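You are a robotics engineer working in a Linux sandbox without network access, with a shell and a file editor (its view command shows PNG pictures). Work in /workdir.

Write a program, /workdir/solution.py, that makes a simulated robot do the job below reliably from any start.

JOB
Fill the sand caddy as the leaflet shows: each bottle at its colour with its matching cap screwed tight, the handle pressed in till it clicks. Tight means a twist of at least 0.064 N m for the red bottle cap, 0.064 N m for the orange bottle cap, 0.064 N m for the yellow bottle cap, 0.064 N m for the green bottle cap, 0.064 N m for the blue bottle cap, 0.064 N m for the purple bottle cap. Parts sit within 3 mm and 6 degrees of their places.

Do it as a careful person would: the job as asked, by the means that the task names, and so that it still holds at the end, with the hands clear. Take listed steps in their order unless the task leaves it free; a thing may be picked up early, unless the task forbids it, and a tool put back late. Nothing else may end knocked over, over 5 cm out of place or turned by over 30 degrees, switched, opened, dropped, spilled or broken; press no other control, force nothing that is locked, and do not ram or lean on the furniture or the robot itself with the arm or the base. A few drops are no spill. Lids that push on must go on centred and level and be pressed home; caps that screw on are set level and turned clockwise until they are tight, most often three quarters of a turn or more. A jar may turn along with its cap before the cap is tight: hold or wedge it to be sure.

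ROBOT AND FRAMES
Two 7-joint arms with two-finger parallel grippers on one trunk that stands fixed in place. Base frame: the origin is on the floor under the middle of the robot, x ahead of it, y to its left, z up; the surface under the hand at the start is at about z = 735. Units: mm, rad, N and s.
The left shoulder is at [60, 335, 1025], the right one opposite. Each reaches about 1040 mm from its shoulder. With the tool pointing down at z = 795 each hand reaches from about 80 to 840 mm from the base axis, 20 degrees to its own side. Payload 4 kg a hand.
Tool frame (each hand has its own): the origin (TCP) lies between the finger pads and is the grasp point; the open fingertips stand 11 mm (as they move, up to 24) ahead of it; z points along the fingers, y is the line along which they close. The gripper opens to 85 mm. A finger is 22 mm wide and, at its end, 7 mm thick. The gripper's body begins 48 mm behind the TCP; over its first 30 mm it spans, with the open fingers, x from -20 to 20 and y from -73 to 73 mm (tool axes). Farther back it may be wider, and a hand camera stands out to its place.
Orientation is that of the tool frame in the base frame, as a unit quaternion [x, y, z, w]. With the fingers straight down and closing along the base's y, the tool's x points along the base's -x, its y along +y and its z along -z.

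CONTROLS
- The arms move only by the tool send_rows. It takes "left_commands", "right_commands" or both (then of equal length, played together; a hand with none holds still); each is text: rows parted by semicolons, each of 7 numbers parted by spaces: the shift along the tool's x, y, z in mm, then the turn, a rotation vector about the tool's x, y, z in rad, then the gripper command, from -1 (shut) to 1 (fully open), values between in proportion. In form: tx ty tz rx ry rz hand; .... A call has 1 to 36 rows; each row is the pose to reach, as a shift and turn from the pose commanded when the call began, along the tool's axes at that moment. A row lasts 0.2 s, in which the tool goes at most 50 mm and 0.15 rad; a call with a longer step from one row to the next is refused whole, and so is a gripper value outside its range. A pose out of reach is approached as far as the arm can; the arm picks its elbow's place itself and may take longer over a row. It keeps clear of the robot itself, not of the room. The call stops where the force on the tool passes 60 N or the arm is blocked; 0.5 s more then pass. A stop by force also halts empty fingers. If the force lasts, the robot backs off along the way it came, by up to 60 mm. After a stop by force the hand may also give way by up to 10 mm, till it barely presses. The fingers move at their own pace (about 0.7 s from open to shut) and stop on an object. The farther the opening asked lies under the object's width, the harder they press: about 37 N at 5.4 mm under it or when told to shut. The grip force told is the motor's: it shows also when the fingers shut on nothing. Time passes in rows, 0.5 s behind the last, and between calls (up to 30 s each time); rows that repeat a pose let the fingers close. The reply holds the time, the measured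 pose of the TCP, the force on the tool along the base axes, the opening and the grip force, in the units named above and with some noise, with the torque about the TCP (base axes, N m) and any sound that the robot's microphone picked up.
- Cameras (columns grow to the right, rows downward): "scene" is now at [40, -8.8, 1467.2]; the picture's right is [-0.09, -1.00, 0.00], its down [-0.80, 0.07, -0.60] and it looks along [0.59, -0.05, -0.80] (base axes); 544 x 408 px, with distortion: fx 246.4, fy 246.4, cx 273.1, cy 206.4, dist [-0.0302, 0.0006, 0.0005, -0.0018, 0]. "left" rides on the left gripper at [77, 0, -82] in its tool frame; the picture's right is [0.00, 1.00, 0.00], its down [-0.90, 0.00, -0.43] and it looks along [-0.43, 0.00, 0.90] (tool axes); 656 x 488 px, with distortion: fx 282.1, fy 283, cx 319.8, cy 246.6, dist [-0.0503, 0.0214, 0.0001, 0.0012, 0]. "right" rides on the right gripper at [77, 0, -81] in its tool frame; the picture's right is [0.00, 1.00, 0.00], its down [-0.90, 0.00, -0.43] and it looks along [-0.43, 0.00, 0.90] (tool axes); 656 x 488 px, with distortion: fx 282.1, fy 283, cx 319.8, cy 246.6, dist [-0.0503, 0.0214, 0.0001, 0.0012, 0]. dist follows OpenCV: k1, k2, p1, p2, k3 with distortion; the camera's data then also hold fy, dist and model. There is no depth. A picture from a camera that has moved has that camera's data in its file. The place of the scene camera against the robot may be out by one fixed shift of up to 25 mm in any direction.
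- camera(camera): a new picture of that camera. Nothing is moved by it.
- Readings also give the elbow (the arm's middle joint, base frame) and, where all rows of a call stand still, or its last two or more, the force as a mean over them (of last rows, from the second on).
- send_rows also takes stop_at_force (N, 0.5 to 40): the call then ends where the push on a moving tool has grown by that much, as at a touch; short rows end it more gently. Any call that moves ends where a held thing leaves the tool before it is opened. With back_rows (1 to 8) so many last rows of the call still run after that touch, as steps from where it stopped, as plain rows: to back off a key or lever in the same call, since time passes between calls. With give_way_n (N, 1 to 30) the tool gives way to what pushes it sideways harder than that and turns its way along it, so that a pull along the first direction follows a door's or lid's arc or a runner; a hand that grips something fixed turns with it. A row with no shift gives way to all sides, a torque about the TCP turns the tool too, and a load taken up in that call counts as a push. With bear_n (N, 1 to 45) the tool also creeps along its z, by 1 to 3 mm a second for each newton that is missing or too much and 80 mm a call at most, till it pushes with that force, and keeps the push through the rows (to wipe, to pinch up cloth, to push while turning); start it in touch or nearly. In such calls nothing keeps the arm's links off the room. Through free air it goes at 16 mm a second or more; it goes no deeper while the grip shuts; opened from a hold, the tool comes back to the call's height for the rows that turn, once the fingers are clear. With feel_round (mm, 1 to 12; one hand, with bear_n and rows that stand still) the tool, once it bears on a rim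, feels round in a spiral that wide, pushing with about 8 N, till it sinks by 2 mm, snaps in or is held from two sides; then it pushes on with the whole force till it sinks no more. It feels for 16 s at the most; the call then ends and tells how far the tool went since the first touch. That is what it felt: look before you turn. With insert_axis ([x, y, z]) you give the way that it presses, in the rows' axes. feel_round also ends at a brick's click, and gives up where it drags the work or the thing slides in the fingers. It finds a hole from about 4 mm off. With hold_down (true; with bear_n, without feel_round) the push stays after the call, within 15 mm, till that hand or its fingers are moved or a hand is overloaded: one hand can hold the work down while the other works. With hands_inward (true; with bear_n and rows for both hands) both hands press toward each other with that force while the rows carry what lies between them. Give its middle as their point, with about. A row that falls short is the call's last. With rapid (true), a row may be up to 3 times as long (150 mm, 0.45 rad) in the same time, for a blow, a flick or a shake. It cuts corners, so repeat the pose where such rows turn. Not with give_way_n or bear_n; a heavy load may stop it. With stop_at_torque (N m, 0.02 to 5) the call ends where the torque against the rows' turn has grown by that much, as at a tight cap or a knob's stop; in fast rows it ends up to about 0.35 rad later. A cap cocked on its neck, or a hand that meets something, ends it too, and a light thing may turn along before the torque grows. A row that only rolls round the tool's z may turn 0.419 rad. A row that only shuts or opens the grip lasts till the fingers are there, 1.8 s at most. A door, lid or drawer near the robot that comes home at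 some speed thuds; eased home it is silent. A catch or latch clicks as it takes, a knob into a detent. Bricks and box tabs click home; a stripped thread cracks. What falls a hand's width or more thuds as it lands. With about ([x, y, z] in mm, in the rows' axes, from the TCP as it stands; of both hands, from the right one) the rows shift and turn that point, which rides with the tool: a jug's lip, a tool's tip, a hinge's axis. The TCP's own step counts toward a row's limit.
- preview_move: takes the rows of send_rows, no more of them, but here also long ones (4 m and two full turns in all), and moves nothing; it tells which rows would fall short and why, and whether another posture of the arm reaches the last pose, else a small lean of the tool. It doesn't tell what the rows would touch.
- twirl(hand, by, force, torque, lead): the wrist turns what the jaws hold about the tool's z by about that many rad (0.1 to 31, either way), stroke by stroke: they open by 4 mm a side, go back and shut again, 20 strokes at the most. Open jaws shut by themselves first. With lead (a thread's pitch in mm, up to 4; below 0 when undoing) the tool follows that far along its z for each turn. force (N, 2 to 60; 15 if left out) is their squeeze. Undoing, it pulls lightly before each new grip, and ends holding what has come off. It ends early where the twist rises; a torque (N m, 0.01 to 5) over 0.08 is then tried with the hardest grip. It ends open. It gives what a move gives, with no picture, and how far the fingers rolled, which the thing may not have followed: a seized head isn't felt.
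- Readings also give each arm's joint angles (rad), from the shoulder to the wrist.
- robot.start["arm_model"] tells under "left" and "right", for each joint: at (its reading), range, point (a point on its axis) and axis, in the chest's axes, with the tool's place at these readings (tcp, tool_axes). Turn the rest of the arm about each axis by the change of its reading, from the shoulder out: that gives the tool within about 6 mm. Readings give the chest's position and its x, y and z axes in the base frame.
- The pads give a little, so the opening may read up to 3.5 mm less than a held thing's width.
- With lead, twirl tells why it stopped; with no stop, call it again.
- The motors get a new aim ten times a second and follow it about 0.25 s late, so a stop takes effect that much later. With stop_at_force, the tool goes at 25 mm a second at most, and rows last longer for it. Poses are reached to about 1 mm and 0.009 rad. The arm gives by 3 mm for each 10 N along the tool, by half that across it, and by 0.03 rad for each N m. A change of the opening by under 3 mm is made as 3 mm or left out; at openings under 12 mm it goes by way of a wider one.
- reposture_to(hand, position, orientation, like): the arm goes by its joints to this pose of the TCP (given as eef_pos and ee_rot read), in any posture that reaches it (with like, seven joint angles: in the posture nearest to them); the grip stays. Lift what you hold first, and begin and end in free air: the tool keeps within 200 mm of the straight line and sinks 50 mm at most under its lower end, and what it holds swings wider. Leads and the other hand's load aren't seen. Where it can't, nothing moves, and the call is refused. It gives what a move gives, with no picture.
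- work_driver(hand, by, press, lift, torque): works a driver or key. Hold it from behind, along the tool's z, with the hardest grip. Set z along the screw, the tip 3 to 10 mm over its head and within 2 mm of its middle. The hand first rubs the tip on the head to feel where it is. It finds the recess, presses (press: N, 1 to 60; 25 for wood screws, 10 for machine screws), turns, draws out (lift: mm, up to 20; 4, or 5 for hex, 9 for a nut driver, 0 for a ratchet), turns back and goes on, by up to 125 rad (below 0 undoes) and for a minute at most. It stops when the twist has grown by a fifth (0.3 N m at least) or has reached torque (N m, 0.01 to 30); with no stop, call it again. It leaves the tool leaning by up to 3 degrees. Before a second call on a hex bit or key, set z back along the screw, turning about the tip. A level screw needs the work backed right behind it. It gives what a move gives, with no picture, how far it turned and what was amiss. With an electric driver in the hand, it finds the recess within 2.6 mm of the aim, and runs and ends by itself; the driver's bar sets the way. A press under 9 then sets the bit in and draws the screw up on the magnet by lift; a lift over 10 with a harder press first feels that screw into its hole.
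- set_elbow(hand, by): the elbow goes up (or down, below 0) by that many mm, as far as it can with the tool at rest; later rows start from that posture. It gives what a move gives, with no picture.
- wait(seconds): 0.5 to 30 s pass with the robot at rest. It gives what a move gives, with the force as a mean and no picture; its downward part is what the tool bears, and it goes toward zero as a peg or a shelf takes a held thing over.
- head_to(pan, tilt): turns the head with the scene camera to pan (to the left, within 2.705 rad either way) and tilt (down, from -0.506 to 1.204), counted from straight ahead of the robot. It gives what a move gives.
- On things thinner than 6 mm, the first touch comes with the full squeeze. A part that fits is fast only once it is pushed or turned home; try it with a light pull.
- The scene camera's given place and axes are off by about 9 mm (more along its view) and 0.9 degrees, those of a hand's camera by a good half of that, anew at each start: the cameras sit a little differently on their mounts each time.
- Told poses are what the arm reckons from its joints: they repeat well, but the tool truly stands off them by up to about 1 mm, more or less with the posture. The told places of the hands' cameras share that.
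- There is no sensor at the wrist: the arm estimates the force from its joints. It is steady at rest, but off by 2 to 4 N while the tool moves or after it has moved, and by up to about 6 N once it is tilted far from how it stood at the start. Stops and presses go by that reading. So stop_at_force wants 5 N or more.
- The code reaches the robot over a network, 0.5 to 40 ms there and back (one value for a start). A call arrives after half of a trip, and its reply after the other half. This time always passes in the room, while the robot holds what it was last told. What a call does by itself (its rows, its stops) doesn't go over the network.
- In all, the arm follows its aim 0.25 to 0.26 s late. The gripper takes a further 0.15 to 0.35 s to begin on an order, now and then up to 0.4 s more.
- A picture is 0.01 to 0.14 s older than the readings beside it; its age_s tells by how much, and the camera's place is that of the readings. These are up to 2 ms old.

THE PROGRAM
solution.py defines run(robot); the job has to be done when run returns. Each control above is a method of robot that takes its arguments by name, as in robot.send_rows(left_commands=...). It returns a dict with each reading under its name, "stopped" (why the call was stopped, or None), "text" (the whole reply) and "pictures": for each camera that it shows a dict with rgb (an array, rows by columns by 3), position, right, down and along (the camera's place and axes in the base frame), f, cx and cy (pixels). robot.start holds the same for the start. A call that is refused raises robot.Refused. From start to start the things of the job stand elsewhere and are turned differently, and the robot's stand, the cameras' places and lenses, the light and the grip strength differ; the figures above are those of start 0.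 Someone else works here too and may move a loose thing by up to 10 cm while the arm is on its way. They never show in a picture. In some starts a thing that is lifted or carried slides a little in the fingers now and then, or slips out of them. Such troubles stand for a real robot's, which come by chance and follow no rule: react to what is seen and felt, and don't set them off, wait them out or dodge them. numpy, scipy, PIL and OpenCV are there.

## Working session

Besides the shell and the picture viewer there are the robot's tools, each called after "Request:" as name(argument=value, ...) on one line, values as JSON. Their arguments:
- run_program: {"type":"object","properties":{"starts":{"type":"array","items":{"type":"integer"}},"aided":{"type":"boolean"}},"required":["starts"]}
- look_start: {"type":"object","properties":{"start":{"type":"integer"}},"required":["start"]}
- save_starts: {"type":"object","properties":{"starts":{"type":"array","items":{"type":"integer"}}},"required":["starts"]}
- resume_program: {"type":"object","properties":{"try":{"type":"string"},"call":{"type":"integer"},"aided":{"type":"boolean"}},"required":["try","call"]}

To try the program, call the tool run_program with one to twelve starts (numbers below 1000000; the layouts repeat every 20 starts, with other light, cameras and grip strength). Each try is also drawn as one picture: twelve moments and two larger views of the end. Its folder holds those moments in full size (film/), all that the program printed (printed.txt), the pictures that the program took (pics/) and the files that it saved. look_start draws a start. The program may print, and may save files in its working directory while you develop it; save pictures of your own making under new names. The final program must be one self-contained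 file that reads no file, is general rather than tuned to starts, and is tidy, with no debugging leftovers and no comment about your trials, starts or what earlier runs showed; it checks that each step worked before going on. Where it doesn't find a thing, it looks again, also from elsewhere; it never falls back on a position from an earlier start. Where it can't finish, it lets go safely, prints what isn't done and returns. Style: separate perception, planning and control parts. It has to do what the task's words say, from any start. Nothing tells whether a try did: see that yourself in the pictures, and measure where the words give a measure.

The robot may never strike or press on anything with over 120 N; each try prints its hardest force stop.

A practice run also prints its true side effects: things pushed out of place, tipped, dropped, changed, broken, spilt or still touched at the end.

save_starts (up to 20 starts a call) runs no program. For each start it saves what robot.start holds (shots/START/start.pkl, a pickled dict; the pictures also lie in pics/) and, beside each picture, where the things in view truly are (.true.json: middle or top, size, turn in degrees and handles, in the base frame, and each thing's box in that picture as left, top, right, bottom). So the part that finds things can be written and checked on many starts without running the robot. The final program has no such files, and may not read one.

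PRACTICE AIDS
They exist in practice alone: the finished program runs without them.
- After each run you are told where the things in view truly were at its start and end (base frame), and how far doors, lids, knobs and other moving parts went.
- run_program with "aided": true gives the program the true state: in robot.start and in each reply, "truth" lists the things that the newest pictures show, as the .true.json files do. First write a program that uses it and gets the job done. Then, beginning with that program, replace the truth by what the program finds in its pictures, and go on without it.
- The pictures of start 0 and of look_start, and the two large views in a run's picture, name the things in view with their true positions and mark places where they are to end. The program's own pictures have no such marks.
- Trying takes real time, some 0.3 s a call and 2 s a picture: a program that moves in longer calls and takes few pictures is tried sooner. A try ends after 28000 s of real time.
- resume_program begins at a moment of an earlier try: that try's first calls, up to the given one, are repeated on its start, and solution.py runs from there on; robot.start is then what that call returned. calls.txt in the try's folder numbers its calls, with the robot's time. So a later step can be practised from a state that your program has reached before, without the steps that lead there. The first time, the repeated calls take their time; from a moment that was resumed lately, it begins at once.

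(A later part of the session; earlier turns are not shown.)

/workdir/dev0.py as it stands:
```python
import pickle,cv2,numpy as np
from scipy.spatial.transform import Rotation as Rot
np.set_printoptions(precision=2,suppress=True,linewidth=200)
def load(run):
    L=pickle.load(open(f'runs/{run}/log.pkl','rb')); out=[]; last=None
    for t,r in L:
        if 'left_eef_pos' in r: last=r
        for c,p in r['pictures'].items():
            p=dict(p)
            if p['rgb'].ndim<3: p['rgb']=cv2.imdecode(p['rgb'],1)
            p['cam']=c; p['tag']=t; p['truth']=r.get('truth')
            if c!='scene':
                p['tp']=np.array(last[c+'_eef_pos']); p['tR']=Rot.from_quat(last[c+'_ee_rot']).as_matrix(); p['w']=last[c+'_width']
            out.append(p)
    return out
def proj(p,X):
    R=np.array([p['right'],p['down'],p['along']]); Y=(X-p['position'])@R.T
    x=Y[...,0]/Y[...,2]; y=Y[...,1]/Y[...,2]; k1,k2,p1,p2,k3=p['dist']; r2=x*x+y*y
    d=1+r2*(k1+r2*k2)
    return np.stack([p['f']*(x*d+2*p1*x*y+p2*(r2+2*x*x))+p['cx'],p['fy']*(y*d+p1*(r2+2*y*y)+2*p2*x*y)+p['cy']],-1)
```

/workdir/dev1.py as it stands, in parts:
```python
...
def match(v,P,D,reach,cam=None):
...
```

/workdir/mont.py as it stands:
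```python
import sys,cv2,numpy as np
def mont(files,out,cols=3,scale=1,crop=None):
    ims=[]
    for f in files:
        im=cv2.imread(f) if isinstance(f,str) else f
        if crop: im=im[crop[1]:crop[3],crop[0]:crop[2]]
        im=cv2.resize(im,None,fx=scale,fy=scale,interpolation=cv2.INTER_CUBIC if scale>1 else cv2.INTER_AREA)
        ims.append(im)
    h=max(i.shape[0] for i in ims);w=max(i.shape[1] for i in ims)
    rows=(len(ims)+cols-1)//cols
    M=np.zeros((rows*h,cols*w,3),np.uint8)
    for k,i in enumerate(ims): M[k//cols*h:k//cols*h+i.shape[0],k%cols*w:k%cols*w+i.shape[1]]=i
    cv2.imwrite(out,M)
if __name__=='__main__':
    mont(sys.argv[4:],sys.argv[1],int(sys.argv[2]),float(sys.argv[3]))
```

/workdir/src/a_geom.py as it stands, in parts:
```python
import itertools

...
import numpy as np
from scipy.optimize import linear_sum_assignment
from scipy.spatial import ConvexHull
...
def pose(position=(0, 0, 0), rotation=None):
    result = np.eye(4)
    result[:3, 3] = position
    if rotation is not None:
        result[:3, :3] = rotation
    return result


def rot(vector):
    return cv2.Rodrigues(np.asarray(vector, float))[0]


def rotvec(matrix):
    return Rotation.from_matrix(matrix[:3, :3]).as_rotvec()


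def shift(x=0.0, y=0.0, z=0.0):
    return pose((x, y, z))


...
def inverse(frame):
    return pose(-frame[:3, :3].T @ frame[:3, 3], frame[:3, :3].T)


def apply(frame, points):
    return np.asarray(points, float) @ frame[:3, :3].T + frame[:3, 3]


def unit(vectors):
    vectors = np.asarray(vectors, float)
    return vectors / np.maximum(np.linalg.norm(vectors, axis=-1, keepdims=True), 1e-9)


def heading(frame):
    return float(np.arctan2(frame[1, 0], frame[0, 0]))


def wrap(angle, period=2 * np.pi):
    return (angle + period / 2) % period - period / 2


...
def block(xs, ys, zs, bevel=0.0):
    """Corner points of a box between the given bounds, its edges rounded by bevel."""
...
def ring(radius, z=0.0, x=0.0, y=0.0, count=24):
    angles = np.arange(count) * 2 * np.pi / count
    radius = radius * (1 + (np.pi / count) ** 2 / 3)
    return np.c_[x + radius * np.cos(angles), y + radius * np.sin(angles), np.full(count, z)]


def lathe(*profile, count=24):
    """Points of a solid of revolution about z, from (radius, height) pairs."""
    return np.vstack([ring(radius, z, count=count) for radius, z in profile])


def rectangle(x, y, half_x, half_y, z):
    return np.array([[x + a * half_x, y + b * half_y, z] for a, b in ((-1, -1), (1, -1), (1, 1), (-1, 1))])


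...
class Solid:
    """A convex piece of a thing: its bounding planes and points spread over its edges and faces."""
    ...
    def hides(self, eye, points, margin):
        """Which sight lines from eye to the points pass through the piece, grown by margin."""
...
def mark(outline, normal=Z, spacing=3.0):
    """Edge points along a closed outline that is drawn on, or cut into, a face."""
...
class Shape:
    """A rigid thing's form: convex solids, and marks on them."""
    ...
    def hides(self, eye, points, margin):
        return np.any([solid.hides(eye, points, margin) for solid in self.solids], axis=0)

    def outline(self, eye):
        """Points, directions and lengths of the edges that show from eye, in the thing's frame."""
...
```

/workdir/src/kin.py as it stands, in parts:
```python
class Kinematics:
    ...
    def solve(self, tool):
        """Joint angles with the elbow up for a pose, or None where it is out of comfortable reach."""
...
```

View /workdir/v/a.png

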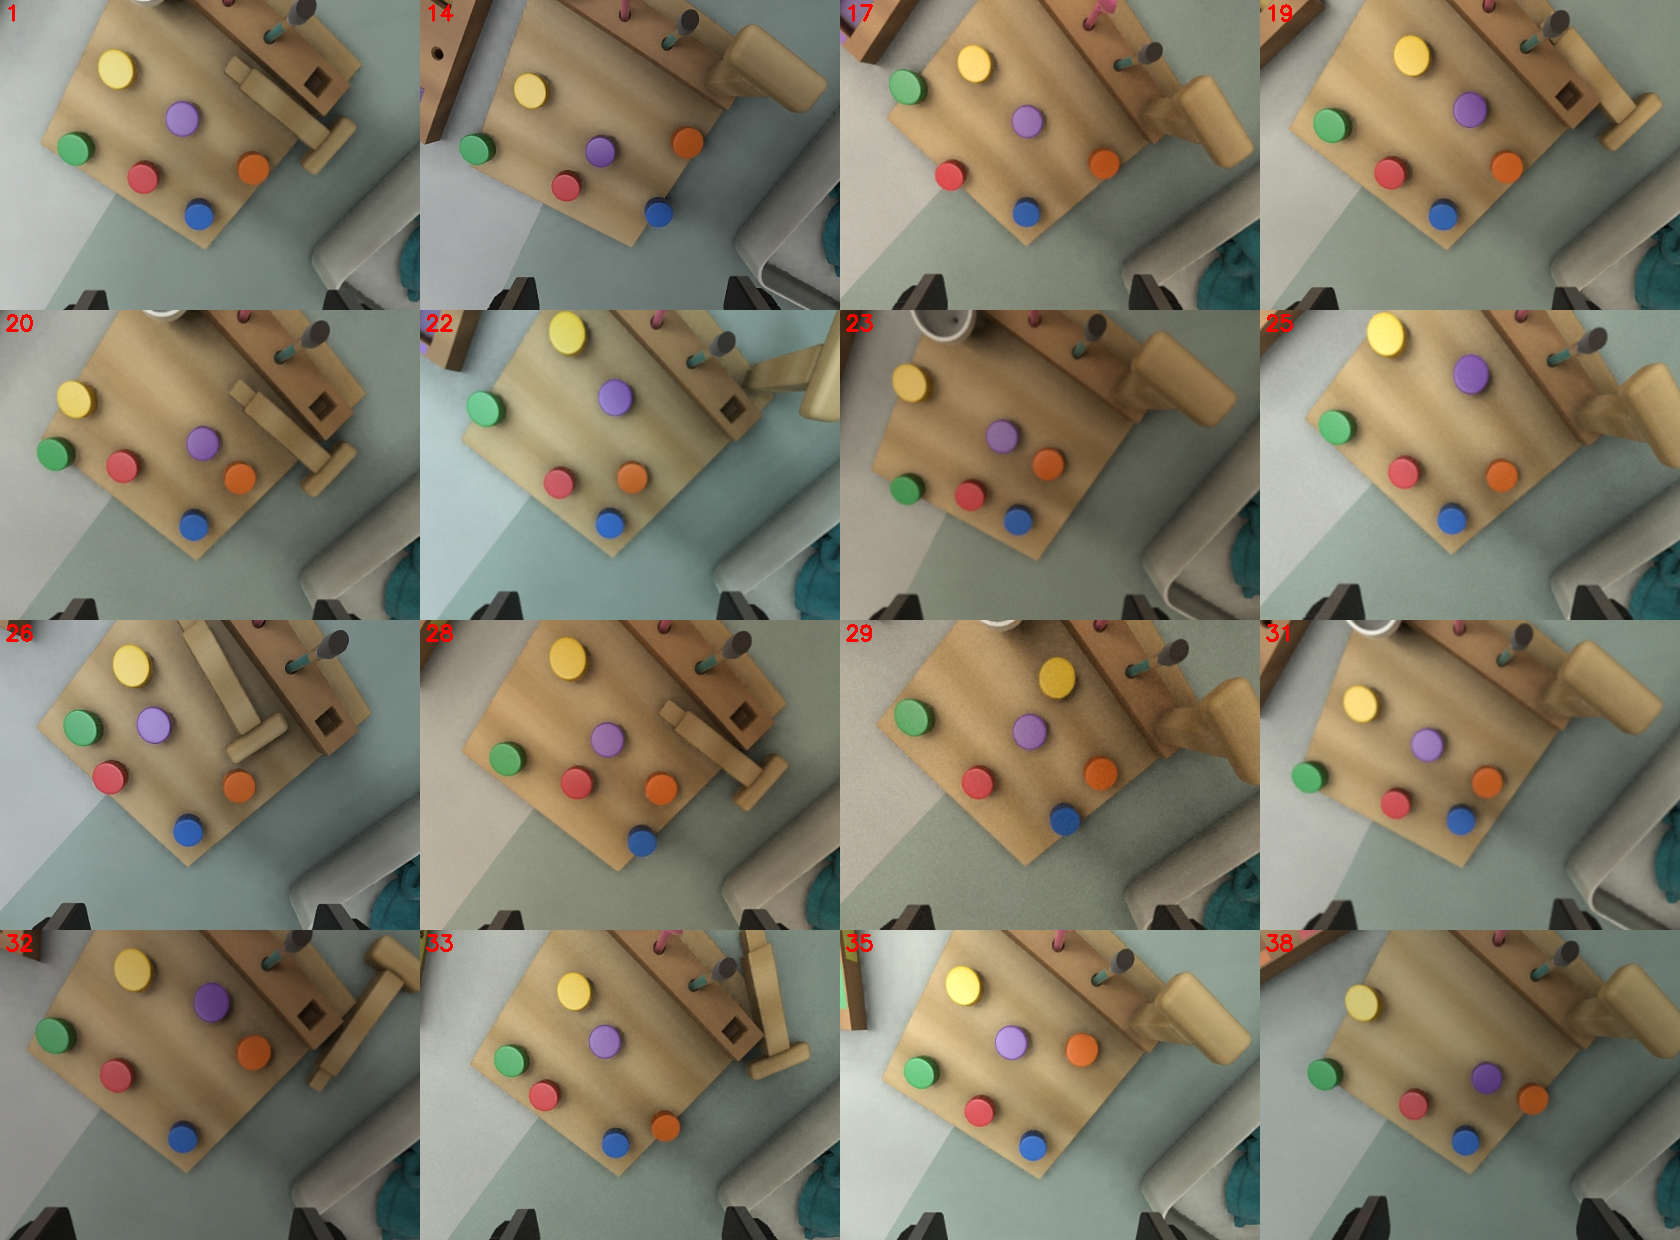

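```bash
cd /workdir
cat > src/c_view.py <<'E'


# ======================================================================
# Perception
# ======================================================================

class Camera:
    """A hand camera: where it sits on the tool, and the gains that take out its colour cast."""

    def __init__(self):
        axes = np.array([[0, 1, 0], [-0.9023, 0, -0.4310], [-0.4310, 0, 0.9023]]).T
        self.nominal = pose((77, 0, -81.5), Rotation.from_matrix(axes).as_matrix())
        self.mount = self.nominal.copy()
        self.gains = np.ones(3, np.float32)

    def balance(self, views):
        """Take the brightest of the pale surfaces for neutral."""
        pixels = np.vstack([view.rgb[:280:4, ::4].reshape(-1, 3) for view in views]).astype(np.float32)
        pixels = pixels[(pixels.max(1) < 250) & (pixels.min(1) > 40)]
        self.gains = np.ones(3, np.float32)
        for paleness in (0.35, 0.2, 0.12):
            even = pixels * self.gains
            pale = pixels[np.ptp(even, axis=1) < paleness * even.max(1)]
            if len(pale) < 200:
                break
            white = np.median(pale[pale.sum(1) >= np.percentile(pale.sum(1), 75)], axis=0)
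            self.gains = (white.mean() / white).astype(np.float32)
        for view in views:
            view.image = None


class View:
    """One picture of a hand camera, with the pose and the opening of that hand."""

    def __init__(self, picture, camera, position, opening):
        self.rgb = picture["rgb"]
        self.camera = camera
        self.opening = opening
        self.lens = [picture[key] for key in ("f", "fy", "cx", "cy")] + list(picture["dist"])
        axes = Rotation.from_matrix(np.array([picture[key] for key in ("right", "down", "along")]).T)
        self.tool = pose(position, axes.as_matrix() @ camera.nominal[:3, :3].T)
        self.image = None
        self.free = None
        self.colours = {}

    @property
    def frame(self):
        return self.tool @ self.camera.mount

    @property
    def eye(self):
        return self.frame[:3, 3]

    def project(self, points):
        """Pixel places of points; those behind or far beside the camera land off the picture."""
        fx, fy, cx, cy, k1, k2, p1, p2, k3 = self.lens
        frame = self.frame
        local = (points - frame[:3, 3]) @ frame[:3, :3]
        depth = np.maximum(local[..., 2], 1.0)
        x, y = np.clip(local[..., 0] / depth, -1.6, 1.6), np.clip(local[..., 1] / depth, -1.6, 1.6)
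        r2 = x * x + y * y
        stretch = 1 + r2 * (k1 + r2 * (k2 + r2 * k3))
        return np.stack([fx * (x * stretch + 2 * p1 * x * y + p2 * (r2 + 2 * x * x)) + cx,
                         fy * (y * stretch + 2 * p2 * x * y + p1 * (r2 + 2 * y * y)) + cy], -1)

    def smooth(self):
        """The picture with its cast and exposure evened out, and lightly smoothed."""
        if self.image is None:
            level = np.percentile(self.rgb[:280:4, ::4].max(2), 60)
            even = self.rgb * (self.camera.gains * np.float32(150 / max(level, 20)))
            self.image = cv2.GaussianBlur(even, (0, 0), 0.8)
            self.free, self.colours = None, {}
        return self.image

    def open_area(self):
        """1 where the picture isn't taken up by the camera's own hand."""
        if self.free is None:
            self.free = np.zeros(self.rgb.shape[:2], np.uint8)
            self.free[2:-2, 2:-2] = 1
            for solid in finger_solids(round(self.opening)):
                spots = self.project(apply(self.tool, solid.corners)).round().astype(np.int32)
                cv2.fillConvexPoly(self.free, cv2.convexHull(spots), 0)
            self.free = cv2.erode(self.free, np.ones((5, 5), np.uint8))
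        return self.free

    def likeness(self, colour):
        """How well each pixel fits the named colour, from 0 to 1."""
        image = self.smooth()
        if colour not in self.colours:
            self.colours[colour] = (255 * colour_likeness(image, colour)).astype(np.uint8)
        return self.colours[colour] * np.float32(1 / 255)

    def shows(self, points, screens=()):
        """Which points lie in the picture with nothing of the screens before them."""
        shown = sample(self.open_area(), self.project(points)[None], cv2.INTER_NEAREST)[0] > 0
        eye, middle = self.eye, points.mean(0)
        spread = np.linalg.norm(points - middle, axis=1).max()
        for shape, frame in screens:
            if segment_distance(apply(frame, shape.centre), eye, middle) < shape.radius + spread and shown.any():
                back = inverse(frame)
                nearer = points[shown] + 1.5 * unit(eye - points[shown])
                shown[shown] = ~shape.hides(apply(back, eye), apply(back, nearer), 0.5)
        return shown


def sample(image, spots, method=cv2.INTER_LINEAR):
    return cv2.remap(image, spots.astype(np.float32), None, method, borderMode=cv2.BORDER_CONSTANT)


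def segment_distance(point, a, b):
    share = np.clip((point - a) @ (b - a) / max((b - a) @ (b - a), 1e-9), 0, 1)
    return np.linalg.norm(a + share * (b - a) - point)


class EdgeMatch:
    """A shape's edge points in one view, each paired with the likeliest picture edge within reach (mm)."""

    def __init__(self, view, shape, frame, reach, screens=()):
        points, directions, lengths = shape.outline(apply(inverse(frame), view.eye))
        points, directions = apply(frame, points), directions @ frame[:3, :3].T
        shown = view.shows(points, screens) if len(points) else np.zeros(0, bool)
        self.points, directions, lengths = points[shown], directions[shown], lengths[shown]
        self.slopes = np.zeros((0, 3))
        self.misses = self.weights = self.contrast = self.spans = self.scales = np.zeros(0)
        if not shown.any():
            return
        spots = view.project(self.points)
        slopes = np.stack([view.project(self.points + 0.1 * axis) - spots for axis in (X, Y, Z)], -1) / 0.1
        tangents = np.einsum("nij,nj->ni", slopes, directions)
        self.spans = np.linalg.norm(tangents, axis=1) * lengths
        tangents = unit(tangents)
        normals = tangents[:, ::-1] * (-1, 1)
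        self.slopes = np.einsum("ni,nij->nj", normals, slopes)
        self.scales = np.maximum(reach * np.linalg.norm(self.slopes, axis=1), 1.6)
        extent = min(np.ceil(self.scales.max()) + 1.5, 24)
        offsets = np.arange(-extent, extent + 0.1, 0.5)
        across = spots[:, None] + offsets[:, None] * normals[:, None]
        strips = [sample(view.smooth(), across + side * tangents[:, None], cv2.INTER_CUBIC) for side in (-1.5, 0, 1.5)]
        profile = sum(strips) / 3
        level = 0.5 + profile[:, 1:-1].max(2) / 300
        steep = np.linalg.norm(profile[:, 2:] - profile[:, :-2], axis=2)
        askew = np.linalg.norm(strips[2] - strips[0], axis=2)[:, 1:-1] / 3
        clean = np.maximum(steep - askew, 0) / level
        clean *= sample(view.open_area(), across[:, 1:-1], cv2.INTER_NEAREST)
        peaks = (steep[:, 1:-1] >= steep[:, 2:]) & (steep[:, 1:-1] > steep[:, :-2])
        nearness = np.maximum(1 - (offsets[2:-2] / self.scales[:, None]) ** 2, 0)
        merit = peaks * np.sqrt(clean[:, 1:-1]) * nearness
        rows, best = np.arange(len(spots)), merit.argmax(1) + 1
        before, at, after = steep[rows, best - 1], steep[rows, best], steep[rows, best + 1]
        self.misses = offsets[best + 1] + np.clip(0.25 * (before - after) / np.minimum(before - 2 * at + after, -1e-6), -0.5, 0.5)
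        self.contrast = np.where(merit.max(1) > 0, np.clip((clean[rows, best] - 1.0) / 5.0, 0, 1), 0)
        self.weights = self.contrast * np.minimum(self.spans, 8) / 8

    def motion(self, basis):
        """How each point's place across its edge changes with a shift along and a turn about the axes of basis."""
        turning = np.cross(self.points - basis[:3, 3], self.slopes)
        return np.c_[self.slopes @ basis[:3, :3], turning @ basis[:3, :3]]

    def support(self):
        """The length of outline that lies on picture edges, and all of its length, in pixels."""
        return (self.spans * self.contrast * np.exp(-(self.misses / 1.3) ** 2)).sum(), self.spans.sum()


def robust_step(slopes, matches, pull, spread):
    """The least-squares step that brings points on their edges, held back by a prior of the given spread."""
    misses, weights, scales = (np.concatenate([getattr(match, name) for match in matches])
                               for name in ("misses", "weights", "scales"))
    step = np.zeros(slopes.shape[1])
    for tolerance in (0.8, 0.5, 0.35):
        weight = weights / (1 + ((misses - slopes @ step) / (tolerance * scales)) ** 2) ** 2
        step = np.linalg.solve((slopes.T * weight) @ slopes + np.diag(spread ** -2.0),
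                               (slopes.T * weight) @ misses - pull / spread ** 2)
    return step


def twist(step):
    return pose(step[:3], rot(step[3:6]))


def fit(shape, frame, views, spread, screens=(), reaches=(4, 2.5, 1.5, 1, 1), basis=None):
    """Move a shape till its edges lie on those in the views.

    spread tells how free it is to shift along and turn about the axes of basis, by default
    the base's axes at the shape's middle.
    """
    basis = pose(apply(frame, shape.centre)) if basis is None else basis
    spread = np.maximum(np.array(spread, float), 1e-5)
    total = np.zeros(6)
    for reach in reaches:
        current = basis @ twist(total) @ inverse(basis) @ frame
        matches = [EdgeMatch(view, shape, current, reach, screens) for view in views]
        moved = basis @ shift(*total[:3])
        total += robust_step(np.vstack([match.motion(moved) for match in matches]), matches, total, spread)
    return basis @ twist(total) @ inverse(basis) @ frame


def calibrate(camera, views, shape, frames):
    """Find a camera's mount from views of one shape, whose pose in each was found with the mount as it was."""
    level = (20, 20, 12, 0.03, 0.03, 0.1)
    frames = [fit(shape, frame, [view], level, reaches=(6, 4, 3, 2, 1.5, 1)) for view, frame in zip(views, frames)]
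    seen = [inverse(view.frame) @ frame for view, frame in zip(views, frames)]
    marks = shape.corners - shape.centre

    def unpack(values):
        return camera.nominal @ twist(values[:6]), pose(values[6:9], rot(Z * values[9]))

    def errors(values):
        mount, frame = unpack(values)
        gaps = [apply(view.tool @ mount @ relative, marks) - apply(frame, marks) for view, relative in zip(views, seen)]
        prior = np.r_[values[:3] / 8, values[3:6] / 0.012, (values[8] - TABLE_Z) / 2]
        return np.r_[np.ravel(gaps), prior]

    first = np.r_[np.zeros(6), frames[0][:3, 3], heading(frames[0])]
    camera.mount, frame = unpack(least_squares(errors, first, loss="cauchy", x_scale=[1] * 3 + [0.01] * 3 + [1] * 3 + [0.01]).x)
    for view in views:
        view.free = None
    return frame
E
sed -i 's/^from scipy.optimize import linear_sum_assignment/from scipy.optimize import least_squares/; s/^import itertools/import functools\nimport itertools/' src/a_geom.py
cat > src/b_parts.py <<'E'


# ======================================================================
# The parts of the kit and the hand. Each thing's origin is the middle of its foot.
# ======================================================================

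TABLE_Z = 735.0
BOARD = 9.0
CADDY_TOP = 28.0
POCKETS = {"red": (-66, 52), "orange": (0, 52), "yellow": (66, 52),
           "green": (-66, -52), "blue": (0, -52), "purple": (66, -52)}


def caddy_shape():
    marks = [mark(ring(6.1, CADDY_TOP, -66, count=12)), mark(rectangle(0, 0, 8.6, 8.6, CADDY_TOP)),
             mark(ring(4.9, CADDY_TOP, 52, count=12)), mark(ring(4.9, CADDY_TOP, 86, count=12))]
    marks += [mark(rectangle(x, y, 19, 19, CADDY_TOP), spacing=5) for x, y in POCKETS.values()]
    return Shape([Solid(block((-100, 100), (-81, 81), (0, CADDY_TOP)), "wood", 5)], marks)


def bottle_shape(colour):
    return Shape([Solid(block((-17, 17), (-17, 17), (0, 53), 1.0), colour),
                  Solid(block((-17, 17), (-17, 17), (49, 61), 3.5), "white"),
                  Solid(lathe((11, 61), (11, 75.5)), "white")])


def cap_shape(colour):
    return Shape([Solid(lathe((14.3, 0), (14.3, 18)), colour)])


def funnel_shape():
    return Shape([Solid(lathe((4, 0), (4, 31), count=12), "white"),
                  Solid(lathe((5, 30), (20, 50), (20, 64)), "white")], [mark(ring(18, 64))])


def spoon_shape():
    bowl = lathe((3, 73), (7, 77), (9, 86), (7.5, 96), (0.5, 101), count=8) * (1, 0.3, 1)
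    return Shape([Solid(lathe((3, 0), (3, 75), count=12), "pink"), Solid(bowl, "pink")])


def brush_shape():
    return Shape([Solid(lathe((3, 0), (3, 70), count=12), "teal"),
                  Solid(lathe((3.4, 70), (3.4, 84), count=12)),
                  Solid(lathe((3.4, 84), (5.3, 94), (5, 104), count=12), "black")])


def handle_shape():
    return Shape([Solid(block((-7, 7), (-7, 7), (0, 17)), "wood"),
                  Solid(block((-9.5, 9.5), (-9.5, 9.5), (17, 103)), "wood"),
                  Solid(block((-28, 28), (-10, 10), (103, 120), 3), "wood")])


def tip_reach(opening):
    """How far the fingertips stand ahead of the TCP."""
    return float(np.sqrt(57.5 ** 2 - (opening / 2 - 5.7) ** 2)) - 33.0


@functools.lru_cache(None)
def finger_solids(opening):
    """Pads, links and palm at an opening, in the tool's frame."""
    y, tip = opening / 2, tip_reach(opening)
    crank = 0.8 * (1 - opening / 85)
    knuckle = (30.6 + 31.5 * np.cos(crank) + 4.1 * np.sin(crank), -83.5 + 31.5 * np.sin(crank) - 4.1 * np.cos(crank))

    def bar(half_width, radius, *joints):
        return [(x, a + radius * np.cos(t), b + radius * np.sin(t))
                for x in (-half_width, half_width) for a, b in joints for t in np.arange(8) * np.pi / 4]

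    inner, outer = (y + 7.5, tip - 44.5), (y + 25.5, tip - 51)
    pad = [(x, y + a, tip + b) for x in (-11, 11) for a, b in ((0, 0), (7, 0), (12, -20), (14, -38), (0, -38))]
    parts = [pad, bar(13.5, 6, inner, outer), bar(19.5, 6.5, inner, (13.2, -77.5)),
             bar(13.5, 6.5, outer, knuckle, (30.6, -83.5))]
    solids = [Solid(np.array(part) * (1, side, 1), spacing=3.5) for part in parts for side in (1, -1)]
    return solids + [Solid(np.vstack([block((-30, 30), (-38, 38), (-100, -66)), lathe((38, -100), (38, -78), count=12)]), spacing=6)]
E
cat > dev2.py <<'E'
import glob,os,pickle,time
for f in sorted(glob.glob('/workdir/src/[a-z]_*.py')): exec(compile(open(f).read(),f,'exec'))
from dev0 import load
from mont import mont
np.set_printoptions(precision=2,suppress=True,linewidth=200)
RUNS=[os.path.basename(r) for r in sorted(glob.glob('/workdir/runs/009*')+glob.glob('/workdir/runs/010*'))]
TR=pickle.load(open('/workdir/TR.pkl','rb'))
def views(run,cams=None):
    cams=cams or {h:Camera() for h in('left','right')}; out=[]
    for p in load(run):
        if p['cam']=='scene': continue
        v=View(p,cams[p['cam']],p['tp'],p['w']); v.tag=p['tag'][4:]; v.side=p['cam']; out.append(v)
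    for h in cams:
        vs=[v for v in out if v.side==h]
        if vs: cams[h].balance(vs[:6])
    return cams,out
def tpose(t): return pose([*t['centre'][:2],t['foot_top_z'][0]],rot(Z*np.radians(t['yaw'])))
def crop(v,items,centre,half,size=400,hand=False):
    c=v.project(np.array(centre,float)); r=half*v.lens[0]/np.linalg.norm(v.eye-centre); s=size/(2*r)
    im=cv2.warpAffine(v.rgb[...,::-1],np.array([[s,0,size/2-s*c[0]],[0,s,size/2-s*c[1]]]),(size,size),flags=cv2.INTER_CUBIC)
    for sh,F in items:
        P=apply(F,sh.outline(apply(inverse(F),v.eye))[0])
        if len(P)==0: continue
        if not hand: P=P[v.shows(P)]
        for q in (v.project(P)-c)*s+size/2: cv2.circle(im,tuple(np.clip(q*8,-1e5,1e5).astype(int)),7,(255,255,0),-1,cv2.LINE_AA,3)
    return im
E
python3 - <<'E'
exec(open('dev2.py').read())
CAD=caddy_shape(); MO={}
for r in RUNS:
    cams,vs=views(r); T=tpose(TR[r]['sand caddy'])
    for h in cams:
        t=time.time()
        use=[v for v in vs if v.side==h and v.tag in('cal',)]
        fr=[fit(CAD,T,[v],(20,20,0,0,0,0.1),reaches=(16,12,9,6)) for v in use]
        F=calibrate(cams[h],use,CAD,fr); D=inverse(cams[h].nominal)@cams[h].mount
        per=[fit(CAD,F,[v],(5,5,5,0,0,0.1)) for v in vs if v.side==h and v.tag in('cal','survey')]
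        e=np.array([p[:3,3]-F[:3,3] for p in per])
        print(r[9:],h[0],cams[h].gains,D[:3,3],np.degrees(rotvec(D)),F[:3,3]-T[:3,3],round(np.degrees(wrap(heading(F)-heading(T))),1),abs(e[:4]).max(0),abs(e[4:]).max(0),round(time.time()-t,1))
    MO[r]=cams
pickle.dump({r:{h:c.mount for h,c in cs.items()} for r,cs in MO.items()},open('MO.pkl','wb'))
E
```

```text
1 l [0.97 0.99 1.05] [0.24 2.45 1.38] [ 0.28 -0.04 -0.03] [0.07 0.59 0.54] 0.2 [0.28 0.25 0.15] [1.88 1.82 0.96] 0.3
1 r [1.01 0.98 1.  ] [-5.19 -2.54  5.65] [ 0.14 -0.01  0.36] [0.62 0.63 0.22] -0.2 [0.06 0.14 0.28] [1.56 1.76 3.13] 0.3
14 l [1. 1. 1.] [-1.26 -3.24  5.09] [ 0.14 -0.2   0.38] [-0.37 -0.82  0.52] 0.2 [0.08 0.16 0.29] [0.48 0.51 0.89] 0.3
14 r [1.01 0.99 0.99] [ -4.29  -0.18 -10.2 ] [-0.25  0.12  0.53] [-0.91 -1.21 -0.22] -0.0 [0.14 0.16 0.25] [0.8  1.47 1.68] 0.3
17 l [0.99 0.98 1.04] [ 3.97 -3.03 12.21] [ 0.04 -0.08  0.06] [-0.66  1.2   0.21] -0.0 [0.36 0.13 0.19] [1.11 1.82 2.31] 0.3
17 r [0.96 0.98 1.07] [  1.82   0.99 -12.2 ] [ 0.19  0.05 -0.  ] [-0.45 -0.02 -0.23] -0.2 [0.06 0.11 0.13] [0.49 1.44 2.52] 0.3
19 l [0.97 0.98 1.06] [-1.19  2.48  9.67] [-0.48 -0.65  0.3 ] [-0.04  0.48  0.17] -0.1 [0.09 0.07 0.22] [0.49 0.88 1.59] 0.3
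19 r [0.97 0.98 1.05] [ 6.66 -0.68  5.14] [ 0.18  0.1  -0.12] [-0.31  0.41  0.2 ] 0.2 [0.1  0.15 0.43] [2.46 0.55 1.34] 0.3
20 l [0.94 0.99 1.09] [ 0.36 -3.55  1.97] [-0.1  -0.06 -0.33] [-0.17  0.93  0.17] 0.2 [0.18 0.16 0.15] [0.32 1.15 1.33] 0.3
20 r [0.99 0.98 1.03] [ 0.18 -1.53  4.89] [ 0.23 -0.61 -0.08] [-0.12  0.79  0.24] 0.1 [0.12 0.05 0.33] [0.24 1.01 1.02] 0.3
22 l [1.01 0.97 1.02] [-3.47 -3.45 -1.93] [ 0.31 -0.19  0.07] [ 0.31 -0.49  0.02] 0.2 [0.32 0.21 0.45] [0.53 0.69 1.42] 0.3
22 r [1.06 0.97 0.98] [ 2.26 -1.52 -5.26] [-0.09 -0.26  0.29] [-0.2  -0.11 -0.13] -0.2 [0.3  0.84 0.39] [1.57 0.68 0.67] 0.3
23 l [0.95 0.99 1.06] [ -2.55   0.57 -12.51] [-0.04  0.16 -0.29] [-0.27 -0.34 -0.27] 0.2 [0.22 0.12 0.27] [0.18 1.37 1.31] 0.3
23 r [0.94 0.99 1.08] [ 6.89 -1.   -3.08] [ 0.26  0.65 -0.09] [-1.25  0.59 -0.14] 0.3 [0.21 0.2  0.29] [0.23 1.83 1.19] 0.3
25 l [0.98 0.98 1.05] [ 0.76 -2.43 -7.37] [ 0.3   0.01 -0.41] [ 0.07 -0.54 -0.15] 0.4 [0.11 0.05 0.46] [0.46 1.07 1.09] 0.3
25 r [0.98 0.98 1.04] [-1.05  2.71  3.23] [-0.15 -0.43  0.03] [ 0.11 -1.21  0.06] -0.1 [0.17 0.12 0.24] [1.57 2.22 1.76] 0.3
26 l [1.06 0.98 0.97] [ 5.68 -1.59 -3.14] [-0.71  0.14  0.19] [ 0.35 -1.01 -0.13] 0.5 [0.22 0.31 0.39] [0.72 1.   1.59] 0.3
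26 r [1.02 0.99 0.99] [3.55 0.16 9.7 ] [ 0.08 -1.12  1.  ] [ 0.   -1.06  0.09] -0.9 [1.04 2.43 0.47] [4.07 1.68 1.23] 0.3
28 l [0.93 0.99 1.09] [ 2.11  2.77 -4.17] [ 0.05 -0.28  0.24] [-0.83 -0.26 -0.19] 0.1 [0.36 0.43 0.72] [1.25 1.05 1.87] 0.3
28 r [0.93 0.99 1.1 ] [-2.44 -1.41  5.37] [ 0.37 -0.46  0.48] [-0.27 -0.29  0.26] -0.2 [0.12 0.13 0.21] [0.5  0.85 1.49] 0.3
29 l [0.94 1.   1.07] [ -5.48  -3.19 -12.33] [ 0.02  0.13 -0.27] [-0.42  0.8  -0.12] 0.7 [0.24 0.28 0.56] [0.85 1.84 2.38] 0.3
29 r [0.93 0.99 1.09] [-1.6  -0.47  7.53] [-0.38  0.6  -0.18] [-0.05  0.6   0.24] 0.6 [0.16 0.25 0.54] [0.76 0.83 0.68] 0.3
31 l [0.94 1.   1.07] [ 2.87  0.29 -6.29] [ 0.28  0.43 -0.21] [-1.01  0.61 -1.3 ] 0.3 [0.33 0.26 0.43] [0.6  0.51 0.54] 0.3
31 r [0.99 0.98 1.03] [ 3.32 -0.59 -5.38] [-0.23  0.48  0.34] [-0.63  0.09 -0.22] 0.4 [0.34 0.12 0.2 ] [0.63 1.06 0.41] 0.3
32 l [1.   0.99 1.01] [4.74 5.9  2.95] [-0.06 -0.04  0.45] [-1.74 -0.39  0.04] 0.5 [0.15 0.1  0.27] [1.12 2.99 2.91] 0.3
32 r [0.98 0.99 1.03] [9.22 1.44 7.36] [-0.63 -0.3   0.26] [-0.43  0.32  0.17] 0.1 [0.13 0.07 0.18] [1.07 0.87 2.12] 0.3
33 l [0.98 0.97 1.05] [-2.24  2.6   6.21] [-0.57  0.09  0.88] [-0.32 -1.13  0.14] -0.1 [0.2  0.18 0.34] [0.61 0.71 1.16] 0.3
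33 r [1.   0.98 1.03] [ -2.11  -1.26 -11.79] [-0.06 -0.62  0.72] [-0.54 -0.18 -0.17] -0.0 [0.1  0.19 0.24] [0.32 0.39 1.04] 0.3
35 l [0.99 0.98 1.04] [ 1.82 -0.22  6.75] [-0.45  0.19 -0.04] [-0.01 -0.04  0.25] 0.3 [0.05 0.1  0.31] [0.5  1.6  1.27] 0.3
35 r [1.   0.98 1.03] [-0.75 -2.8  -8.03] [-0.43  0.45  0.06] [ 0.25 -1.61 -0.13] 0.2 [0.12 0.18 0.14] [0.38 0.65 0.71] 0.3
38 l [0.95 0.99 1.07] [-2.82  1.29 -3.64] [ 0.22 -0.23 -0.22] [ 0.21  0.04 -0.23] 0.4 [0.09 0.13 0.2 ] [0.7  0.89 1.32] 0.3
38 r [1.02 0.98 1.01] [-8.58  4.82 -9.36] [ 0.27 -0.51 -0.44] [ 0.16  0.1  -0.32] 0.3 [0.12 0.18 0.5 ] [0.35 0.9  0.6 ] 0.3
```

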